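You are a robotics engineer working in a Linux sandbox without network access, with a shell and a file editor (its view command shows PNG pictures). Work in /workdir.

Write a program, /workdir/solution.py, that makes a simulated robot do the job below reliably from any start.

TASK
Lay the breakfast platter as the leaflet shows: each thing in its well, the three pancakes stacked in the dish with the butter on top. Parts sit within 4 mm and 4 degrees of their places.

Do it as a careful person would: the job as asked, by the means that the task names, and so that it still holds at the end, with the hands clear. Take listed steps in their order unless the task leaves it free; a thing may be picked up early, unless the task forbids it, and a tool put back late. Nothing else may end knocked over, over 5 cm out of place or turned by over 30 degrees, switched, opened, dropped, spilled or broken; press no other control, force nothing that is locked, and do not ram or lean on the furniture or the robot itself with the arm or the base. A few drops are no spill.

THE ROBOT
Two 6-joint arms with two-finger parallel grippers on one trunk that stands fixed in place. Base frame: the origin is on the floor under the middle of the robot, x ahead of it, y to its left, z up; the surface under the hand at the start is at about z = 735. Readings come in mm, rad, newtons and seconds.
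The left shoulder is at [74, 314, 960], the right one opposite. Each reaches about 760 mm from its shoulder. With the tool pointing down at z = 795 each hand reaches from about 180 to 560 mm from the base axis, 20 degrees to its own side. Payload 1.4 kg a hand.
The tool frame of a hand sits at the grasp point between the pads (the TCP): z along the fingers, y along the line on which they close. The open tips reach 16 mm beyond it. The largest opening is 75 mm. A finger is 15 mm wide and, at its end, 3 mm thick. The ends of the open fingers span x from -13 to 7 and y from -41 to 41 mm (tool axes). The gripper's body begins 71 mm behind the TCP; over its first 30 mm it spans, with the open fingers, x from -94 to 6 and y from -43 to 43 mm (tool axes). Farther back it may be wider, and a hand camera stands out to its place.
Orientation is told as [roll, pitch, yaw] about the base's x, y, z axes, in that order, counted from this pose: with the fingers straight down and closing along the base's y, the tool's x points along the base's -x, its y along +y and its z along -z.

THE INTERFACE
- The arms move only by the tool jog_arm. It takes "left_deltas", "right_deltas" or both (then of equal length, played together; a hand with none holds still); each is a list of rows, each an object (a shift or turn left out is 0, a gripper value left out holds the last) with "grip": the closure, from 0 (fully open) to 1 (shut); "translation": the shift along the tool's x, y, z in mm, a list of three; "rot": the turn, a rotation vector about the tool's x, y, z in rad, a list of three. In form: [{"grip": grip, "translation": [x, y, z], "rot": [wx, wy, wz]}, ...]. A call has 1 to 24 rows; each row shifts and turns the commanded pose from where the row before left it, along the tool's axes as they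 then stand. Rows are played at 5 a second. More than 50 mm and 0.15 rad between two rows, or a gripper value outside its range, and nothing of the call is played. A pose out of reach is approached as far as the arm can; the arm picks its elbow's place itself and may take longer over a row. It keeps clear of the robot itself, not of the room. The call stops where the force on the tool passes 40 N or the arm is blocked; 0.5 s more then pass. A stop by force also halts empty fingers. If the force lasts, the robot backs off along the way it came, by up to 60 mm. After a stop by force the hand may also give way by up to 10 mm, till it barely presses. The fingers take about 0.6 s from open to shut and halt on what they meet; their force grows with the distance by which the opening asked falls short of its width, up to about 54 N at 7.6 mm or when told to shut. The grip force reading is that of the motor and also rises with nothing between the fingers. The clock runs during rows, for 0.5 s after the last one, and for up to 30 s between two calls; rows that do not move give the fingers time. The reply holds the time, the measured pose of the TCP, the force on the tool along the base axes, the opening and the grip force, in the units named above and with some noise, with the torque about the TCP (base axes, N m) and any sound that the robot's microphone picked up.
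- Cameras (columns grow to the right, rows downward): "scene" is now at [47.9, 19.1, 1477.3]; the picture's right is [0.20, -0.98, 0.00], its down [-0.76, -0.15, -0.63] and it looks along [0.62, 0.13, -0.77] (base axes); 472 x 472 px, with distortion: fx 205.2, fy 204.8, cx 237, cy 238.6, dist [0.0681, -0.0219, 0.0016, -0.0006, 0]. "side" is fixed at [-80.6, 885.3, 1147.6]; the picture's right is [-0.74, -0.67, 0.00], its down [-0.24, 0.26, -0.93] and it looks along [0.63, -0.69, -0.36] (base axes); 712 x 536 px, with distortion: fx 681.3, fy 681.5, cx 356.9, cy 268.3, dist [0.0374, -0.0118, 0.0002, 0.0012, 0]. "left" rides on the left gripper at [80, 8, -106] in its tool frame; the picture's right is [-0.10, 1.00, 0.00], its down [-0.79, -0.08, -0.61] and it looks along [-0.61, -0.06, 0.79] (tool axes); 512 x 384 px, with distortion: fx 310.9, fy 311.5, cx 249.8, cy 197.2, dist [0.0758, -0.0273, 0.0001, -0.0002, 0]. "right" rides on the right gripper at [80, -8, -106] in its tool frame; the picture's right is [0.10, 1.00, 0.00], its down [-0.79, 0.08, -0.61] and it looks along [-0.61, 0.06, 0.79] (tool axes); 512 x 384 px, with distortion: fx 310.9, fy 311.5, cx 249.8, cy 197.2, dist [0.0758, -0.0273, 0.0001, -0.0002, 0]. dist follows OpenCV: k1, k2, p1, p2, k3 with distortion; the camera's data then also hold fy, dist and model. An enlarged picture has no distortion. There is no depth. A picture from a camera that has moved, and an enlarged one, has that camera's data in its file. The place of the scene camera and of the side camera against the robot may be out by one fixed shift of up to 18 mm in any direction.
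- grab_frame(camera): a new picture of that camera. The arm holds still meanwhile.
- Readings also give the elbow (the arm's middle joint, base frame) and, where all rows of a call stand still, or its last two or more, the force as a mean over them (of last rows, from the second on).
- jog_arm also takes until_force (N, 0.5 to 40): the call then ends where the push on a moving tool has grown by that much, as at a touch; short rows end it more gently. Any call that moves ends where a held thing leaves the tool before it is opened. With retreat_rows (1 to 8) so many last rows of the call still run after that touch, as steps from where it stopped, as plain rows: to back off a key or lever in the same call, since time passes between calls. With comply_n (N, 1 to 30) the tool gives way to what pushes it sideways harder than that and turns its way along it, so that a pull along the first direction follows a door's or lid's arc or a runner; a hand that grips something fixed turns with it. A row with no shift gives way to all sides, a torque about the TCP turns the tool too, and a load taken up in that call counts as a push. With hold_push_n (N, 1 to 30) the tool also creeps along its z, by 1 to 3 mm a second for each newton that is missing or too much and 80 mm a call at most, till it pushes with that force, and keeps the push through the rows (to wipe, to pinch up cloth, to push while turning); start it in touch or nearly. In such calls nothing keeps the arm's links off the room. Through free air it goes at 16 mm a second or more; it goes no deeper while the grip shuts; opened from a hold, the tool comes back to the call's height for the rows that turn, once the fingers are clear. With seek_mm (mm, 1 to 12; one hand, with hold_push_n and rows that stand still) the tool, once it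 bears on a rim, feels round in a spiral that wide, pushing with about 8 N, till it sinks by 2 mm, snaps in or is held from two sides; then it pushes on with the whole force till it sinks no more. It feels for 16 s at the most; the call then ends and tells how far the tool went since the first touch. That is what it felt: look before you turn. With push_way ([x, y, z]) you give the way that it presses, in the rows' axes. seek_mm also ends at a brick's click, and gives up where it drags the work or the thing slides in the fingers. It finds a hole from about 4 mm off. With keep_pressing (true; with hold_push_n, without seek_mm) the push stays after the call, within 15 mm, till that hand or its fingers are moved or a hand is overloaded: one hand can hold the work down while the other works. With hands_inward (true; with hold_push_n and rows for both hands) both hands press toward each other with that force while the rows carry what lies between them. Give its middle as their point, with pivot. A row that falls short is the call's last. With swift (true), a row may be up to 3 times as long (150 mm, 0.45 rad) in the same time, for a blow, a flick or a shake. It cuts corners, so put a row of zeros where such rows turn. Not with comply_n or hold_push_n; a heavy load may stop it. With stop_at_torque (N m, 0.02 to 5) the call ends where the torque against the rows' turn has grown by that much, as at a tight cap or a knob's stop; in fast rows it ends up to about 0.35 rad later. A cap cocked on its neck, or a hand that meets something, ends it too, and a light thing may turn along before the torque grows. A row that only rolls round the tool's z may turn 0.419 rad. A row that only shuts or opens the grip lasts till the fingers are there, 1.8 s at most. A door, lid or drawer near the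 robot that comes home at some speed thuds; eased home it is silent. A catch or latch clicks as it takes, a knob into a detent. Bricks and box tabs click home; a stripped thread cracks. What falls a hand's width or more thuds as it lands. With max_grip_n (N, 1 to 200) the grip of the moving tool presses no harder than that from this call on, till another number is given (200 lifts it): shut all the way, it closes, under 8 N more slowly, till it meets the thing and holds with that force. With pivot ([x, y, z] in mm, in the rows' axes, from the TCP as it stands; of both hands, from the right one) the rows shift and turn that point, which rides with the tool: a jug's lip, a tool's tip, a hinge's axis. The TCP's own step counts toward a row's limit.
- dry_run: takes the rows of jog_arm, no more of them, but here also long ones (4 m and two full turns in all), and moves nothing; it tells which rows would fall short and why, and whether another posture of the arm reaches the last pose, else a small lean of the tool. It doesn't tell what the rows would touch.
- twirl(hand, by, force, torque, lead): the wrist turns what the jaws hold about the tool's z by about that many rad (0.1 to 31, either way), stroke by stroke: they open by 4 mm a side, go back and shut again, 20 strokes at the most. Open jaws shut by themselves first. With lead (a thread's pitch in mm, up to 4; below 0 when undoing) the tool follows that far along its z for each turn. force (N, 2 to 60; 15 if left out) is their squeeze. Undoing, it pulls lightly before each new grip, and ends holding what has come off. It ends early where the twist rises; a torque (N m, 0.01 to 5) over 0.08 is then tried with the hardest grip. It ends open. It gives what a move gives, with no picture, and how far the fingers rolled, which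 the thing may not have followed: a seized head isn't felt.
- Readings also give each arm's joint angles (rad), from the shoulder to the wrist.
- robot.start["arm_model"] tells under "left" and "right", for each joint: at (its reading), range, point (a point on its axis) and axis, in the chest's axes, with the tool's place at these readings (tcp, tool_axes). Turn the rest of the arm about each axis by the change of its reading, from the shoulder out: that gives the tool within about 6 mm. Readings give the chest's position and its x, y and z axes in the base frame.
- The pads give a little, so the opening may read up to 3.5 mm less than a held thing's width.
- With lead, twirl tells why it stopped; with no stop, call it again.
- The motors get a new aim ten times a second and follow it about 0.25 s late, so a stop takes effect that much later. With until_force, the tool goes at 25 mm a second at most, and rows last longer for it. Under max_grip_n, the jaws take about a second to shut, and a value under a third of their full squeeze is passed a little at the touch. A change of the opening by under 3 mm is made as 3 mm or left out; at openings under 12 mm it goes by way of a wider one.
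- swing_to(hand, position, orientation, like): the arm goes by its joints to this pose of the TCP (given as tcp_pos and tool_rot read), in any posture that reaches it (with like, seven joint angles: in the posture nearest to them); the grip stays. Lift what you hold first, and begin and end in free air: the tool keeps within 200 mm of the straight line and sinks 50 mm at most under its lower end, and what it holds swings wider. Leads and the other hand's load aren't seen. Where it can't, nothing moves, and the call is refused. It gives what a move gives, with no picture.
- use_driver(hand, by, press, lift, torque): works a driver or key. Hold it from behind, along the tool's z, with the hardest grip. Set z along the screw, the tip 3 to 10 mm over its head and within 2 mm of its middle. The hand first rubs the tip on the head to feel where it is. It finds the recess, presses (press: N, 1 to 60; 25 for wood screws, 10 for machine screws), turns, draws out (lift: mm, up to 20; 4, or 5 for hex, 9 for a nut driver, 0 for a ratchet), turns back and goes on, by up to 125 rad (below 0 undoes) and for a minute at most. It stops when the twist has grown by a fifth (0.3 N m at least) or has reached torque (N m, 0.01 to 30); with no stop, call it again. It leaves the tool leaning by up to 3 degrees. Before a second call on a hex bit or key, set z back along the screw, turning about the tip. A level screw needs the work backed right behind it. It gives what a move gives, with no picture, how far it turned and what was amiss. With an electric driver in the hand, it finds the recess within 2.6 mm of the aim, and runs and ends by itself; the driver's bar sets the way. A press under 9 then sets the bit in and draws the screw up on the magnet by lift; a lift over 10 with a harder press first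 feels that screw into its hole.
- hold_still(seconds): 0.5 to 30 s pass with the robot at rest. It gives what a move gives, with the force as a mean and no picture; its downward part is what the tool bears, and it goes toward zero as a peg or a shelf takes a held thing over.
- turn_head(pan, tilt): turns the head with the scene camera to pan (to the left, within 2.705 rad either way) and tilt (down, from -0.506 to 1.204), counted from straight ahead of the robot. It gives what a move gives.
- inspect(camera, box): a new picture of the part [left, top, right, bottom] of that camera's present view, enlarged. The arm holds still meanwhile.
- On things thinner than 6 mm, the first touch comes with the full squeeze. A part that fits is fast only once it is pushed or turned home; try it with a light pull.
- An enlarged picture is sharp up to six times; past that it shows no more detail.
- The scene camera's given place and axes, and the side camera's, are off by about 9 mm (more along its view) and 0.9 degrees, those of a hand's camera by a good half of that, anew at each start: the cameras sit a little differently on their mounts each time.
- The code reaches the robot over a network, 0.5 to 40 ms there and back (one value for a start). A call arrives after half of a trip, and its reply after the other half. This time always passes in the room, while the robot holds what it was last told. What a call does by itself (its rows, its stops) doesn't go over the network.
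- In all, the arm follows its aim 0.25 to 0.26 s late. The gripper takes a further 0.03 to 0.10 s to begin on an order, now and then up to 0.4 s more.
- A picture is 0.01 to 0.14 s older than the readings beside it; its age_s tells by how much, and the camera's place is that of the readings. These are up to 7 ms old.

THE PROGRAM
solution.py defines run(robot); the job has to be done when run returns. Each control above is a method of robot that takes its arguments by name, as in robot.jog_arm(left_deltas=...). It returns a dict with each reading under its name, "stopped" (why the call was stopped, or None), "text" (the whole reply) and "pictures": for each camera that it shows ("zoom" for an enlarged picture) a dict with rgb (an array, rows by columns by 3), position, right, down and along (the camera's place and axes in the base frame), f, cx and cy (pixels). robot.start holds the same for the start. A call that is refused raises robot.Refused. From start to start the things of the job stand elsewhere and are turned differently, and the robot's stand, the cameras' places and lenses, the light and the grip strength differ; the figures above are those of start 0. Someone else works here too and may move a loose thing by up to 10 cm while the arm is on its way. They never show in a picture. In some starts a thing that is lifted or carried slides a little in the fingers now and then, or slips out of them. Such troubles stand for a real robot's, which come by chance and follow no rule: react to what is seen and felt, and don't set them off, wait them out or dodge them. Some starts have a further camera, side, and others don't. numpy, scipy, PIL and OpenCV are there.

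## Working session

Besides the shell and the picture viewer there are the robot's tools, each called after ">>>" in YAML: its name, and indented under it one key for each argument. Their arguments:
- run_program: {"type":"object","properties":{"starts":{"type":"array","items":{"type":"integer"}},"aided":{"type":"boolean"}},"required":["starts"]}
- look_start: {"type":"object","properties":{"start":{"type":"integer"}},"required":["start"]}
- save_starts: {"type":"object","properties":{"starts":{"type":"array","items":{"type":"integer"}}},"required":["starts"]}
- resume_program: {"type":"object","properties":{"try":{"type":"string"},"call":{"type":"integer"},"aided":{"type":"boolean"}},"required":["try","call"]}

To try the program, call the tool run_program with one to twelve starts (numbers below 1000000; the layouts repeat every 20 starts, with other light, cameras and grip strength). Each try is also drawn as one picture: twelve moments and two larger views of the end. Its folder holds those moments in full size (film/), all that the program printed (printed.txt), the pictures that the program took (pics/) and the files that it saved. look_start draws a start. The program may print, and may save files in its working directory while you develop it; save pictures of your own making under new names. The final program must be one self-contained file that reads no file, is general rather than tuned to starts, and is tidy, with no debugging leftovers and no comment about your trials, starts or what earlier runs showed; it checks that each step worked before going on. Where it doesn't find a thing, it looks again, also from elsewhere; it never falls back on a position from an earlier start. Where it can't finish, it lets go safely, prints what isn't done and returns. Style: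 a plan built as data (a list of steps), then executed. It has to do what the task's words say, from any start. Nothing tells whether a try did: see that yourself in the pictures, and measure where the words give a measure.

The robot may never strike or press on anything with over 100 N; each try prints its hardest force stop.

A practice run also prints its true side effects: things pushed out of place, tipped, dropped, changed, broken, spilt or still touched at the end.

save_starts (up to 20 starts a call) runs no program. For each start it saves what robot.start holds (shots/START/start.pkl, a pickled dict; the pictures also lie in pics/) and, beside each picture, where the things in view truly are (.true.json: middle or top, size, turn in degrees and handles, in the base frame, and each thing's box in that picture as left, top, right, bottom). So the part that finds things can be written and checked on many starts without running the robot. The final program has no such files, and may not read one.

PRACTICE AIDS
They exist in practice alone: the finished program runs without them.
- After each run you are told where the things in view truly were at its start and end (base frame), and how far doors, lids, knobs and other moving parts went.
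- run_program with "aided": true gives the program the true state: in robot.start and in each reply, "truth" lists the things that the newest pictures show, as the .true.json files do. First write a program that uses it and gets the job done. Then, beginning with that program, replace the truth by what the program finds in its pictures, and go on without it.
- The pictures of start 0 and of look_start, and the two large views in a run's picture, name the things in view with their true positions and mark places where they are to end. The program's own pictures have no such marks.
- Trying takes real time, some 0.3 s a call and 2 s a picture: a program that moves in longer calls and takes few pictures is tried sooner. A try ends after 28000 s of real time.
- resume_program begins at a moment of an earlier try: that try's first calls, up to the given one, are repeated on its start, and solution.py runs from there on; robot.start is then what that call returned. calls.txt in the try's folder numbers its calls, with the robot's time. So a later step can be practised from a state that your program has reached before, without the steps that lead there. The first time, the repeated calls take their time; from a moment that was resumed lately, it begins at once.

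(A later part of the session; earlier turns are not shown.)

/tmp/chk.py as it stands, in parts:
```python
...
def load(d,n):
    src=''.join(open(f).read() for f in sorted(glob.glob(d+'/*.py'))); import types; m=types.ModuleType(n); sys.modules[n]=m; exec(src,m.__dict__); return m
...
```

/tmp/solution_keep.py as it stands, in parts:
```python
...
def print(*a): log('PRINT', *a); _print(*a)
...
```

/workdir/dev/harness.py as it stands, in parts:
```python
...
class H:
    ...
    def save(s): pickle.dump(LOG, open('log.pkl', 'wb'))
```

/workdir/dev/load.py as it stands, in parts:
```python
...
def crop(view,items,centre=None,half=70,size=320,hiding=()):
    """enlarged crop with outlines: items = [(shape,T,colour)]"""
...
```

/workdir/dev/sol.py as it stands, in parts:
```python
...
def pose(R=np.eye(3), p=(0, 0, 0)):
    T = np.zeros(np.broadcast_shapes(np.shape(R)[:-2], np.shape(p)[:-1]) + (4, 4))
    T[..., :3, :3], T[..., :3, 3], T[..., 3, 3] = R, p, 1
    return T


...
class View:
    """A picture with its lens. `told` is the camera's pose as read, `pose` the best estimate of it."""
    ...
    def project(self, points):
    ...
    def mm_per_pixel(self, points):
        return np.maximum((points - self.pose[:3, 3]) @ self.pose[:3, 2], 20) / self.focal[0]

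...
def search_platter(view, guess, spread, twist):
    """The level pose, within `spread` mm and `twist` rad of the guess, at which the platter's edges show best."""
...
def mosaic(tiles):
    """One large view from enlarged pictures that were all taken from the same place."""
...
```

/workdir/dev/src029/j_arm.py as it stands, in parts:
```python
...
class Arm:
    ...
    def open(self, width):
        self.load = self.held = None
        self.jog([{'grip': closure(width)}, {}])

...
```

>>> run_program:
  starts: [80,81,82,83,85,86,88,91]

```text
start 80: the program ran to its end; ended at 1363 s after 622 calls; force stops 0; side effects: none; picture: runs/030_start80/film.png
truly, at the start (base frame, mm): breakfast platter middle [465.0, 125.0, 742.0], turned -90.0 degrees; blue pancake dish middle [618.0, 548.0, 755.0], turned -99.0 degrees; mini pancake middle [324.0, 535.0, 755.0], turned -53.0 degrees; mini pancake middle [404.0, 396.0, 755.0], turned 53.0 degrees; mini pancake middle [305.0, 440.0, 755.0], turned -10.0 degrees; butter cube middle [603.0, 435.0, 750.0], turned 167.0 degrees; white egg cup middle [497.0, 367.0, 762.0], turned 127.0 degrees; boiled egg middle [613.0, 311.0, 755.0], turned 69.0 degrees; blue coffee cup middle [596.0, -161.0, 772.0], turned 1.0 degrees; corked syrup cruet middle [678.0, -249.0, 756.0], turned 97.0 degrees; white jam pot middle [515.0, -293.0, 763.0], turned -92.0 degrees; jam pot lid middle [369.0, -317.0, 756.0], turned -123.0 degrees; rolled red napkin middle [391.0, -112.0, 759.0], turned -92.0 degrees; dessert fork middle [388.0, -172.0, 751.0], turned -90.0 degrees; egg spoon middle [386.0, -227.0, 751.0], turned -94.0 degrees; wooden crank knob middle [560.0, -490.0, 753.0], turned -90.0 degrees
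truly, at the end (base frame, mm): breakfast platter middle [465.0, 125.0, 742.0], turned -90.0 degrees; blue pancake dish middle [425.0, 125.0, 758.0], turned -100.0 degrees; mini pancake middle [424.0, 127.0, 811.0], turned -64.0 degrees; mini pancake middle [425.0, 125.0, 763.0], turned 44.0 degrees; mini pancake middle [425.0, 125.0, 787.0], turned 103.0 degrees; butter cube middle [424.0, 127.0, 830.0], turned -180.0 degrees; white egg cup middle [526.0, -10.0, 764.0], turned 175.0 degrees; boiled egg middle [526.0, -10.0, 800.0], turned -125.0 degrees; blue coffee cup middle [402.0, -26.0, 774.0], turned -90.0 degrees; corked syrup cruet middle [538.0, 82.0, 790.0], turned 78.0 degrees; white jam pot middle [538.0, 165.0, 765.0], turned 11.0 degrees; jam pot lid middle [538.0, 164.0, 792.0], turned -159.0 degrees; rolled red napkin middle [443.0, 270.0, 761.0], turned -90.0 degrees; dessert fork middle [435.0, 218.0, 753.0], turned -90.0 degrees; egg spoon middle [436.0, 36.0, 753.0], turned -91.0 degrees; green prep board middle [445.0, 453.0, 746.0], turned -90.0 degrees
The platter is laid.

start 81: the program ran to its end; ended at 1236 s after 580 calls; force stops 0; side effects: none; picture: runs/030_start81/film.png
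truly, at the start (base frame, mm): breakfast platter middle [415.0, 25.0, 742.0], turned -90.0 degrees; blue pancake dish middle [497.0, 385.0, 756.0], turned -48.0 degrees; mini pancake middle [347.0, 433.0, 755.0], turned -93.0 degrees; mini pancake middle [336.0, 341.0, 755.0], turned -23.0 degrees; mini pancake middle [261.0, 487.0, 754.0], turned -85.0 degrees; butter cube middle [246.0, 271.0, 750.0], turned 105.0 degrees; white egg cup middle [431.0, 250.0, 762.0], turned 62.0 degrees; boiled egg middle [340.0, 221.0, 763.0], turned 46.0 degrees; blue coffee cup middle [515.0, -236.0, 772.0], turned -122.0 degrees; corked syrup cruet middle [390.0, -387.0, 788.0], turned 31.0 degrees; white jam pot middle [547.0, -414.0, 763.0], turned -60.0 degrees; jam pot lid middle [322.0, -392.0, 756.0], turned 85.0 degrees; rolled red napkin middle [341.0, -206.0, 759.0], turned -92.0 degrees; dessert fork middle [339.0, -266.0, 751.0], turned -90.0 degrees; egg spoon middle [337.0, -322.0, 751.0], turned -94.0 degrees; green prep board middle [400.0, -296.0, 739.0], turned -92.0 degrees
truly, at the end (base frame, mm): breakfast platter middle [415.0, 25.0, 742.0], turned -90.0 degrees; blue pancake dish middle [375.0, 24.0, 758.0], turned 164.0 degrees; mini pancake middle [375.0, 23.0, 787.0], turned 26.0 degrees; mini pancake middle [375.0, 23.0, 763.0], turned 109.0 degrees; mini pancake middle [376.0, 23.0, 811.0], turned -102.0 degrees; butter cube middle [376.0, 25.0, 830.0], turned 90.0 degrees; white egg cup middle [477.0, -109.0, 764.0], turned 27.0 degrees; boiled egg middle [477.0, -109.0, 800.0], turned 117.0 degrees; blue coffee cup middle [352.0, -126.0, 774.0], turned -90.0 degrees; corked syrup cruet middle [489.0, -17.0, 790.0], turned 66.0 degrees;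 white jam pot middle [488.0, 64.0, 765.0], turned 49.0 degrees; jam pot lid middle [487.0, 64.0, 792.0], turned -163.0 degrees; rolled red napkin middle [395.0, 170.0, 761.0], turned -90.0 degrees; dessert fork middle [388.0, 118.0, 753.0], turned -90.0 degrees; egg spoon middle [385.0, -63.0, 753.0], turned -90.0 degrees; green prep board middle [381.0, 357.0, 746.0], turned -93.0 degrees
The platter is laid.

start 82: the program ran to its end; ended at 1521 s after 666 calls; force stops 0; side effects: none; picture: runs/030_start82/film.png
truly, at the start (base frame, mm): breakfast platter middle [413.0, 66.0, 742.0], turned -90.0 degrees; blue pancake dish middle [489.0, 510.0, 756.0], turned 67.0 degrees; mini pancake middle [357.0, 477.0, 755.0], turned -90.0 degrees; mini pancake middle [350.0, 385.0, 755.0], turned -20.0 degrees; mini pancake middle [261.0, 503.0, 755.0], turned 27.0 degrees; butter cube middle [270.0, 368.0, 750.0], turned -80.0 degrees; white egg cup middle [458.0, 344.0, 762.0], turned -178.0 degrees; boiled egg middle [580.0, 197.0, 755.0], turned -79.0 degrees; blue coffee cup middle [511.0, -196.0, 772.0], turned 175.0 degrees; corked syrup cruet middle [469.0, -281.0, 788.0], turned -21.0 degrees; white jam pot middle [542.0, -358.0, 763.0], turned 86.0 degrees; jam pot lid middle [304.0, -361.0, 756.0], turned -66.0 degrees; rolled red napkin middle [297.0, -175.0, 759.0], turned -94.0 degrees; dessert fork middle [327.0, -227.0, 751.0], turned -88.0 degrees; egg spoon middle [327.0, -283.0, 751.0], turned -92.0 degrees; green prep board middle [389.0, -255.0, 739.0], turned -90.0 degrees
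truly, at the end (base frame, mm): breakfast platter middle [413.0, 66.0, 742.0], turned -90.0 degrees; blue pancake dish middle [372.0, 65.0, 758.0], turned 56.0 degrees; mini pancake middle [372.0, 65.0, 787.0], turned 50.0 degrees; mini pancake middle [373.0, 66.0, 763.0], turned 98.0 degrees; mini pancake middle [372.0, 64.0, 811.0], turned 68.0 degrees; butter cube middle [373.0, 67.0, 830.0], turned -90.0 degrees; white egg cup middle [475.0, -69.0, 764.0], turned 68.0 degrees; boiled egg middle [475.0, -68.0, 801.0], turned 171.0 degrees; blue coffee cup middle [350.0, -85.0, 774.0], turned -90.0 degrees; corked syrup cruet middle [487.0, 23.0, 790.0], turned -25.0 degrees; white jam pot middle [486.0, 106.0, 765.0], turned -168.0 degrees; jam pot lid middle [485.0, 106.0, 792.0], turned 32.0 degrees; rolled red napkin middle [391.0, 210.0, 762.0], turned -90.0 degrees; dessert fork middle [384.0, 160.0, 753.0], turned -90.0 degrees; egg spoon middle [384.0, -22.0, 753.0], turned -90.0 degrees; green prep board middle [395.0, 403.0, 746.0], turned -90.0 degrees
egg: the fingers did not get down around the egg
egg: the egg cannot be put there the way it is held
fork: the right arm stopped: stopped in row 2 (right hand): the held thing left the tool; the commanded pose is now the measured one
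The platter is laid.

start 83: the program ran to its end; ended at 1292 s after 580 calls; force stops 0; side effects: none; picture: runs/030_start83/film.png
truly, at the start (base frame, mm): breakfast platter middle [465.0, 75.0, 742.0], turned -90.0 degrees; blue pancake dish middle [562.0, 459.0, 756.0], turned 156.0 degrees; mini pancake middle [409.0, 492.0, 755.0], turned 91.0 degrees; mini pancake middle [380.0, 339.0, 755.0], turned 163.0 degrees; mini pancake middle [301.0, 503.0, 755.0], turned 152.0 degrees; butter cube middle [270.0, 347.0, 747.0], turned -100.0 degrees; white egg cup middle [501.0, 301.0, 762.0], turned -13.0 degrees; boiled egg middle [296.0, 266.0, 755.0], turned -94.0 degrees; blue coffee cup middle [557.0, -186.0, 772.0], turned -117.0 degrees; corked syrup cruet middle [499.0, -284.0, 788.0], turned -177.0 degrees; white jam pot middle [591.0, -350.0, 763.0], turned -43.0 degrees; jam pot lid middle [363.0, -361.0, 756.0], turned 126.0 degrees; rolled red napkin middle [381.0, -170.0, 759.0], turned -87.0 degrees; dessert fork middle [384.0, -230.0, 751.0], turned -85.0 degrees; egg spoon middle [386.0, -286.0, 751.0], turned -89.0 degrees; green prep board middle [445.0, 403.0, 746.0], turned -90.0 degrees
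truly, at the end (base frame, mm): breakfast platter middle [465.0, 75.0, 742.0], turned -90.0 degrees; blue pancake dish middle [425.0, 76.0, 758.0], turned 54.0 degrees; mini pancake middle [425.0, 74.0, 787.0], turned -132.0 degrees; mini pancake middle [425.0, 75.0, 763.0], turned 148.0 degrees; mini pancake middle [424.0, 74.0, 811.0], turned -124.0 degrees; butter cube middle [426.0, 75.0, 830.0], turned 1.0 degrees; white egg cup middle [527.0, -59.0, 764.0], turned -53.0 degrees; boiled egg middle [527.0, -59.0, 801.0], turned 151.0 degrees; blue coffee cup middle [402.0, -76.0, 774.0], turned -89.0 degrees; corked syrup cruet middle [538.0, 32.0, 790.0], turned 131.0 degrees; white jam pot middle [537.0, 115.0, 765.0], turned -115.0 degrees; jam pot lid middle [537.0, 115.0, 792.0], turned -138.0 degrees; rolled red napkin middle [443.0, 222.0, 762.0], turned -90.0 degrees; dessert fork middle [436.0, 167.0, 753.0], turned -90.0 degrees; egg spoon middle [437.0, -13.0, 753.0], turned -90.0 degrees; green prep board middle [445.0, 403.0, 746.0], turned -90.0 degrees
The platter is laid.

start 85: the program ran to its end; ended at 1519 s after 700 calls; force stops 0; side effects: none; picture: runs/030_start85/film.png
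truly, at the start (base frame, mm): breakfast platter middle [515.0, 25.0, 742.0], turned -90.0 degrees; blue pancake dish middle [644.0, 439.0, 756.0], turned -55.0 degrees; mini pancake middle [345.0, 310.0, 755.0], turned -172.0 degrees; mini pancake middle [567.0, 245.0, 755.0], turned -91.0 degrees; mini pancake middle [381.0, 440.0, 755.0], turned -166.0 degrees; butter cube middle [321.0, 398.0, 747.0], turned 91.0 degrees; white egg cup middle [484.0, 250.0, 762.0], turned 180.0 degrees; boiled egg middle [375.0, 215.0, 762.0], turned -36.0 degrees; blue coffee cup middle [615.0, -246.0, 772.0], turned -157.0 degrees; corked syrup cruet middle [718.0, -431.0, 756.0], turned 91.0 degrees; white jam pot middle [551.0, -341.0, 763.0], turned -140.0 degrees; jam pot lid middle [447.0, -412.0, 756.0], turned -11.0 degrees; rolled red napkin middle [425.0, -213.0, 759.0], turned -89.0 degrees; dessert fork middle [456.0, -270.0, 751.0], turned 78.0 degrees; egg spoon middle [340.0, -364.0, 751.0], turned 173.0 degrees; green prep board middle [488.0, -300.0, 739.0], turned -89.0 degrees
truly, at the end (base frame, mm): breakfast platter middle [515.0, 25.0, 742.0], turned -90.0 degrees; blue pancake dish middle [476.0, 26.0, 758.0], turned -54.0 degrees; mini pancake middle [476.0, 26.0, 787.0], turned -49.0 degrees; mini pancake middle [475.0, 25.0, 763.0], turned 119.0 degrees; mini pancake middle [476.0, 26.0, 811.0], turned 148.0 degrees; butter cube middle [475.0, 25.0, 830.0], turned -180.0 degrees; white egg cup middle [576.0, -110.0, 764.0], turned 78.0 degrees; boiled egg middle [576.0, -110.0, 801.0], turned 90.0 degrees; blue coffee cup middle [452.0, -125.0, 774.0], turned -90.0 degrees; corked syrup cruet middle [588.0, -17.0, 790.0], turned -48.0 degrees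; white jam pot middle [588.0, 66.0, 765.0], turned -108.0 degrees; jam pot lid middle [587.0, 66.0, 792.0], turned 4.0 degrees; rolled red napkin middle [494.0, 172.0, 761.0], turned 90.0 degrees; dessert fork middle [486.0, 118.0, 753.0], turned -90.0 degrees; egg spoon middle [485.0, -64.0, 753.0], turned -90.0 degrees; green prep board middle [495.0, 353.0, 746.0], turned -90.0 degrees
The platter is laid.

start 86: the program ran to its end; ended at 1414 s after 670 calls; force stops 0; side effects: none; picture: runs/030_start86/film.png
truly, at the start (base frame, mm): breakfast platter middle [465.0, -25.0, 742.0], turned -90.0 degrees; blue pancake dish middle [601.0, 408.0, 756.0], turned 72.0 degrees; mini pancake middle [414.0, 379.0, 755.0], turned -93.0 degrees; mini pancake middle [400.0, 246.0, 755.0], turned 88.0 degrees; mini pancake middle [295.0, 219.0, 755.0], turned 85.0 degrees; butter cube middle [485.0, 366.0, 750.0], turned 164.0 degrees; white egg cup middle [476.0, 217.0, 762.0], turned -93.0 degrees; boiled egg middle [562.0, 219.0, 774.0], turned -93.0 degrees; blue coffee cup middle [600.0, -291.0, 772.0], turned 16.0 degrees; corked syrup cruet middle [567.0, -373.0, 788.0], turned -90.0 degrees; white jam pot middle [546.0, -450.0, 763.0], turned 120.0 degrees; jam pot lid middle [393.0, -454.0, 756.0], turned -25.0 degrees; rolled red napkin middle [399.0, -242.0, 759.0], turned 92.0 degrees; dessert fork middle [429.0, -299.0, 751.0], turned 87.0 degrees; egg spoon middle [383.0, -381.0, 751.0], turned -92.0 degrees; green prep board middle [448.0, 303.0, 746.0], turned -93.0 degrees
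truly, at the end (base frame, mm): breakfast platter middle [465.0, -25.0, 742.0], turned -90.0 degrees; blue pancake dish middle [424.0, -24.0, 758.0], turned -16.0 degrees; mini pancake middle [425.0, -26.0, 811.0], turned 10.0 degrees; mini pancake middle [424.0, -25.0, 763.0], turned -163.0 degrees; mini pancake middle [425.0, -25.0, 787.0], turned -151.0 degrees; butter cube middle [424.0, -26.0, 830.0], turned 0.0 degrees; white egg cup middle [528.0, -160.0, 764.0], turned 177.0 degrees; boiled egg middle [528.0, -160.0, 800.0], turned 176.0 degrees; blue coffee cup middle [402.0, -174.0, 774.0], turned -89.0 degrees; corked syrup cruet middle [538.0, -67.0, 790.0], turned -57.0 degrees; white jam pot middle [537.0, 15.0, 765.0], turned -134.0 degrees; jam pot lid middle [537.0, 15.0, 792.0], turned 125.0 degrees; rolled red napkin middle [445.0, 121.0, 761.0], turned 89.0 degrees; dessert fork middle [436.0, 68.0, 753.0], turned -90.0 degrees; egg spoon middle [435.0, -113.0, 753.0], turned -90.0 degrees; green prep board middle [445.0, -353.0, 739.0], turned -90.0 degrees
pancake: the left arm stopped: stopped in row 8 (left hand): the held thing left the tool; the commanded pose is now the measured one
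The platter is laid.

start 88: the program ran to its end; ended at 1262 s after 578 calls; force stops 0; side effects: none; picture: runs/030_start88/film.png
truly, at the start (base frame, mm): breakfast platter middle [465.0, 75.0, 742.0], turned -90.0 degrees; blue pancake dish middle [587.0, 493.0, 756.0], turned 103.0 degrees; mini pancake middle [417.0, 500.0, 755.0], turned 46.0 degrees; mini pancake middle [400.0, 385.0, 755.0], turned -20.0 degrees; mini pancake middle [305.0, 407.0, 755.0], turned 155.0 degrees; butter cube middle [271.0, 310.0, 747.0], turned 1.0 degrees; white egg cup middle [437.0, 307.0, 762.0], turned -130.0 degrees; boiled egg middle [327.0, 244.0, 762.0], turned -114.0 degrees; blue coffee cup middle [573.0, -162.0, 772.0], turned -85.0 degrees; corked syrup cruet middle [569.0, -308.0, 788.0], turned -5.0 degrees; white jam pot middle [503.0, -383.0, 760.0], turned -145.0 degrees; jam pot lid middle [391.0, -376.0, 754.0], turned -164.0 degrees; rolled red napkin middle [371.0, -158.0, 759.0], turned -92.0 degrees; dessert fork middle [369.0, -218.0, 751.0], turned -90.0 degrees; egg spoon middle [367.0, -274.0, 751.0], turned -94.0 degrees; green prep board middle [430.0, -249.0, 739.0], turned -92.0 degrees
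truly, at the end (base frame, mm): breakfast platter middle [465.0, 75.0, 742.0], turned -90.0 degrees; blue pancake dish middle [424.0, 76.0, 758.0], turned -58.0 degrees; mini pancake middle [428.0, 74.0, 811.0], turned 49.0 degrees; mini pancake middle [424.0, 76.0, 763.0], turned 107.0 degrees; mini pancake middle [427.0, 74.0, 787.0], turned 139.0 degrees; butter cube middle [426.0, 76.0, 830.0], turned 0.0 degrees; white egg cup middle [528.0, -59.0, 764.0], turned -140.0 degrees; boiled egg middle [528.0, -59.0, 801.0], turned -96.0 degrees; blue coffee cup middle [402.0, -76.0, 774.0], turned -90.0 degrees; corked syrup cruet middle [538.0, 32.0, 790.0], turned -65.0 degrees; white jam pot middle [538.0, 115.0, 765.0], turned -44.0 degrees; jam pot lid middle [537.0, 115.0, 792.0], turned -24.0 degrees; rolled red napkin middle [443.0, 221.0, 761.0], turned -90.0 degrees; dessert fork middle [436.0, 169.0, 753.0], turned -90.0 degrees; egg spoon middle [435.0, -14.0, 753.0], turned -91.0 degrees; green prep board middle [445.0, 403.0, 746.0], turned -90.0 degrees
The platter is laid.

start 91: the program ran to its end; ended at 1267 s after 589 calls; force stops 0; side effects: none; picture: runs/030_start91/film.png
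truly, at the start (base frame, mm): breakfast platter middle [469.0, 119.0, 742.0], turned -88.0 degrees; blue pancake dish middle [666.0, 501.0, 756.0], turned -176.0 degrees; mini pancake middle [520.0, 567.0, 755.0], turned -50.0 degrees; mini pancake middle [460.0, 431.0, 755.0], turned -20.0 degrees; mini pancake middle [428.0, 576.0, 753.0], turned -137.0 degrees; butter cube middle [361.0, 546.0, 750.0], turned 29.0 degrees; white egg cup middle [438.0, 350.0, 762.0], turned 40.0 degrees; boiled egg middle [565.0, 384.0, 770.0], turned 139.0 degrees; blue coffee cup middle [616.0, -165.0, 772.0], turned 172.0 degrees; corked syrup cruet middle [643.0, -276.0, 788.0], turned 21.0 degrees; white jam pot middle [565.0, -315.0, 763.0], turned -75.0 degrees; jam pot lid middle [394.0, -317.0, 756.0], turned -85.0 degrees; rolled red napkin middle [429.0, -118.0, 759.0], turned -93.0 degrees; dessert fork middle [426.0, -178.0, 751.0], turned -91.0 degrees; egg spoon middle [423.0, -234.0, 751.0], turned -95.0 degrees; wooden crank knob middle [610.0, -490.0, 753.0], turned -90.0 degrees
truly, at the end (base frame, mm): breakfast platter middle [469.0, 119.0, 742.0], turned -88.0 degrees; blue pancake dish middle [429.0, 117.0, 758.0], turned -179.0 degrees; mini pancake middle [429.0, 116.0, 811.0], turned 29.0 degrees; mini pancake middle [429.0, 116.0, 763.0], turned 106.0 degrees; mini pancake middle [428.0, 116.0, 787.0], turned 17.0 degrees; butter cube middle [429.0, 117.0, 830.0], turned -179.0 degrees; white egg cup middle [535.0, -16.0, 764.0], turned -5.0 degrees; boiled egg middle [535.0, -16.0, 801.0], turned 141.0 degrees; blue coffee cup middle [410.0, -35.0, 774.0], turned -89.0 degrees; corked syrup cruet middle [544.0, 77.0, 790.0], turned 40.0 degrees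; white jam pot middle [541.0, 161.0, 765.0], turned -123.0 degrees; jam pot lid middle [541.0, 161.0, 792.0], turned 113.0 degrees; rolled red napkin middle [444.0, 264.0, 762.0], turned -89.0 degrees; dessert fork middle [436.0, 212.0, 753.0], turned -89.0 degrees; egg spoon middle [442.0, 29.0, 753.0], turned -88.0 degrees; green prep board middle [505.0, 449.0, 746.0], turned -90.0 degrees
The platter is laid.
```

```bash
cd /workdir/runs; ls 030_start80/film; ls 030_start80/pics | tail -12; python -c "
from PIL import Image
print(Image.open('030_start80/film.png').size)"
```

```text
00_0s.png
01_70s.png
02_116s.png
03_176s.png
04_250s.png
05_348s.png
06_437s.png
07_599s.png
08_828s.png
09_1023s.png
10_1197s.png
11_1363s.png
672_zoom.json
672_zoom.png
673_zoom.json
673_zoom.png
674_zoom.json
674_zoom.png
675_zoom.json
675_zoom.png
676_zoom.json
676_zoom.png
677_zoom.json
677_zoom.png
(1280, 1000)
```

View /workdir/runs/030_start82/film.png

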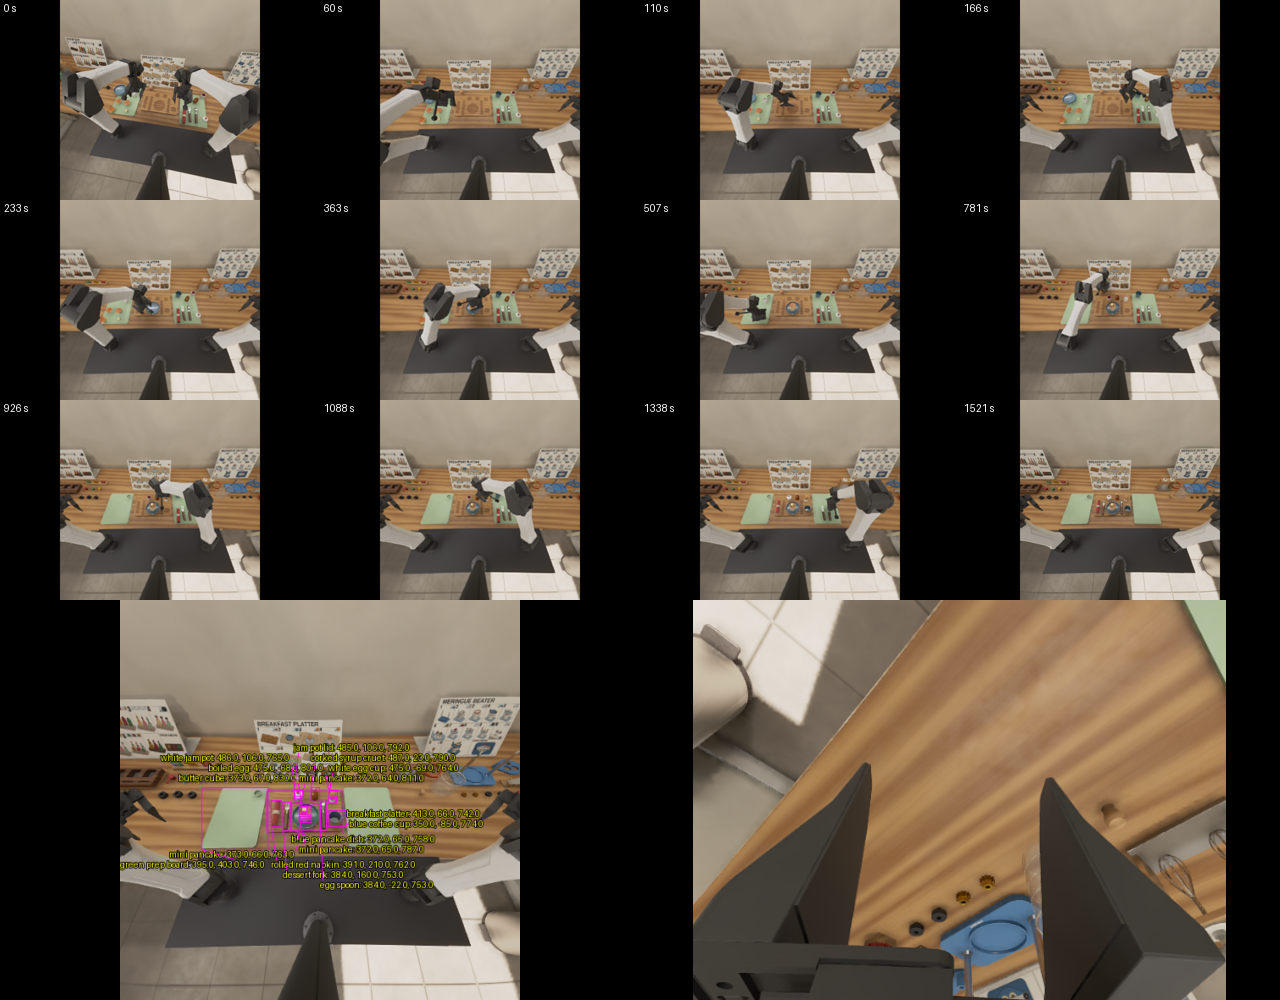

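```bash
cd /workdir/dev && cat > ends.py <<'EOF'
import sys,glob,json,numpy as np,cv2
from PIL import Image,ImageDraw
import sol as S
run=sys.argv[1]; tiles=[]
def view(p):
    j=json.load(open(p[:-4]+'.json')); j=dict(j,rgb=np.array(Image.open(p).convert('RGB')))
    for a,b in (('f','fx'),('along','looks_along')):
        if a not in j and b in j: j[a]=j[b]
    return S.View(j,'scene')
for d in sorted(glob.glob(f'/workdir/runs/{run}_start*')):
    ps=sorted(glob.glob(d+'/pics/*_zoom.png'),key=lambda p:int(p.split('/')[-1].split('_')[0]))[-6:]
    v=S.mosaic([view(p) for p in ps])
    T=S.search_platter(v,S.pose(p=(430,0,750.)),200,.26)
    c=v.project(T[:3,3]+(0,0,25)); w=int(205/v.mm_per_pixel(T[:3,3])); h=int(w*.66)
    im=Image.fromarray(v.rgb.clip(0,255).astype(np.uint8)).crop((int(c[0]-w),int(c[1]-h),int(c[0]+w),int(c[1]+h))).resize((480,317),Image.LANCZOS)
    ImageDraw.Draw(im).text((3,3),d.split('start')[1],fill='yellow'); tiles.append(im)
n=3; sh=Image.new('RGB',(480*n,317*((len(tiles)+n-1)//n)))
for i,t in enumerate(tiles): sh.paste(t,(480*(i%n),317*(i//n)))
sh.save(f'/workdir/pics/ends{run}.png')
EOF
cat ../runs/030_start80/pics/677_zoom.json | head -c 600; echo; python ends.py 030
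```

```text
{"position": [35.9, -0.1, 1462.7], "right": [-0.0009, -1.0, 0.0], "down": [-0.8669, 0.0008, -0.4985], "along": [0.4985, -0.0004, -0.8669], "f": 773.5, "cx": -220.5, "cy": 413.5, "age_s": 0.028}
```

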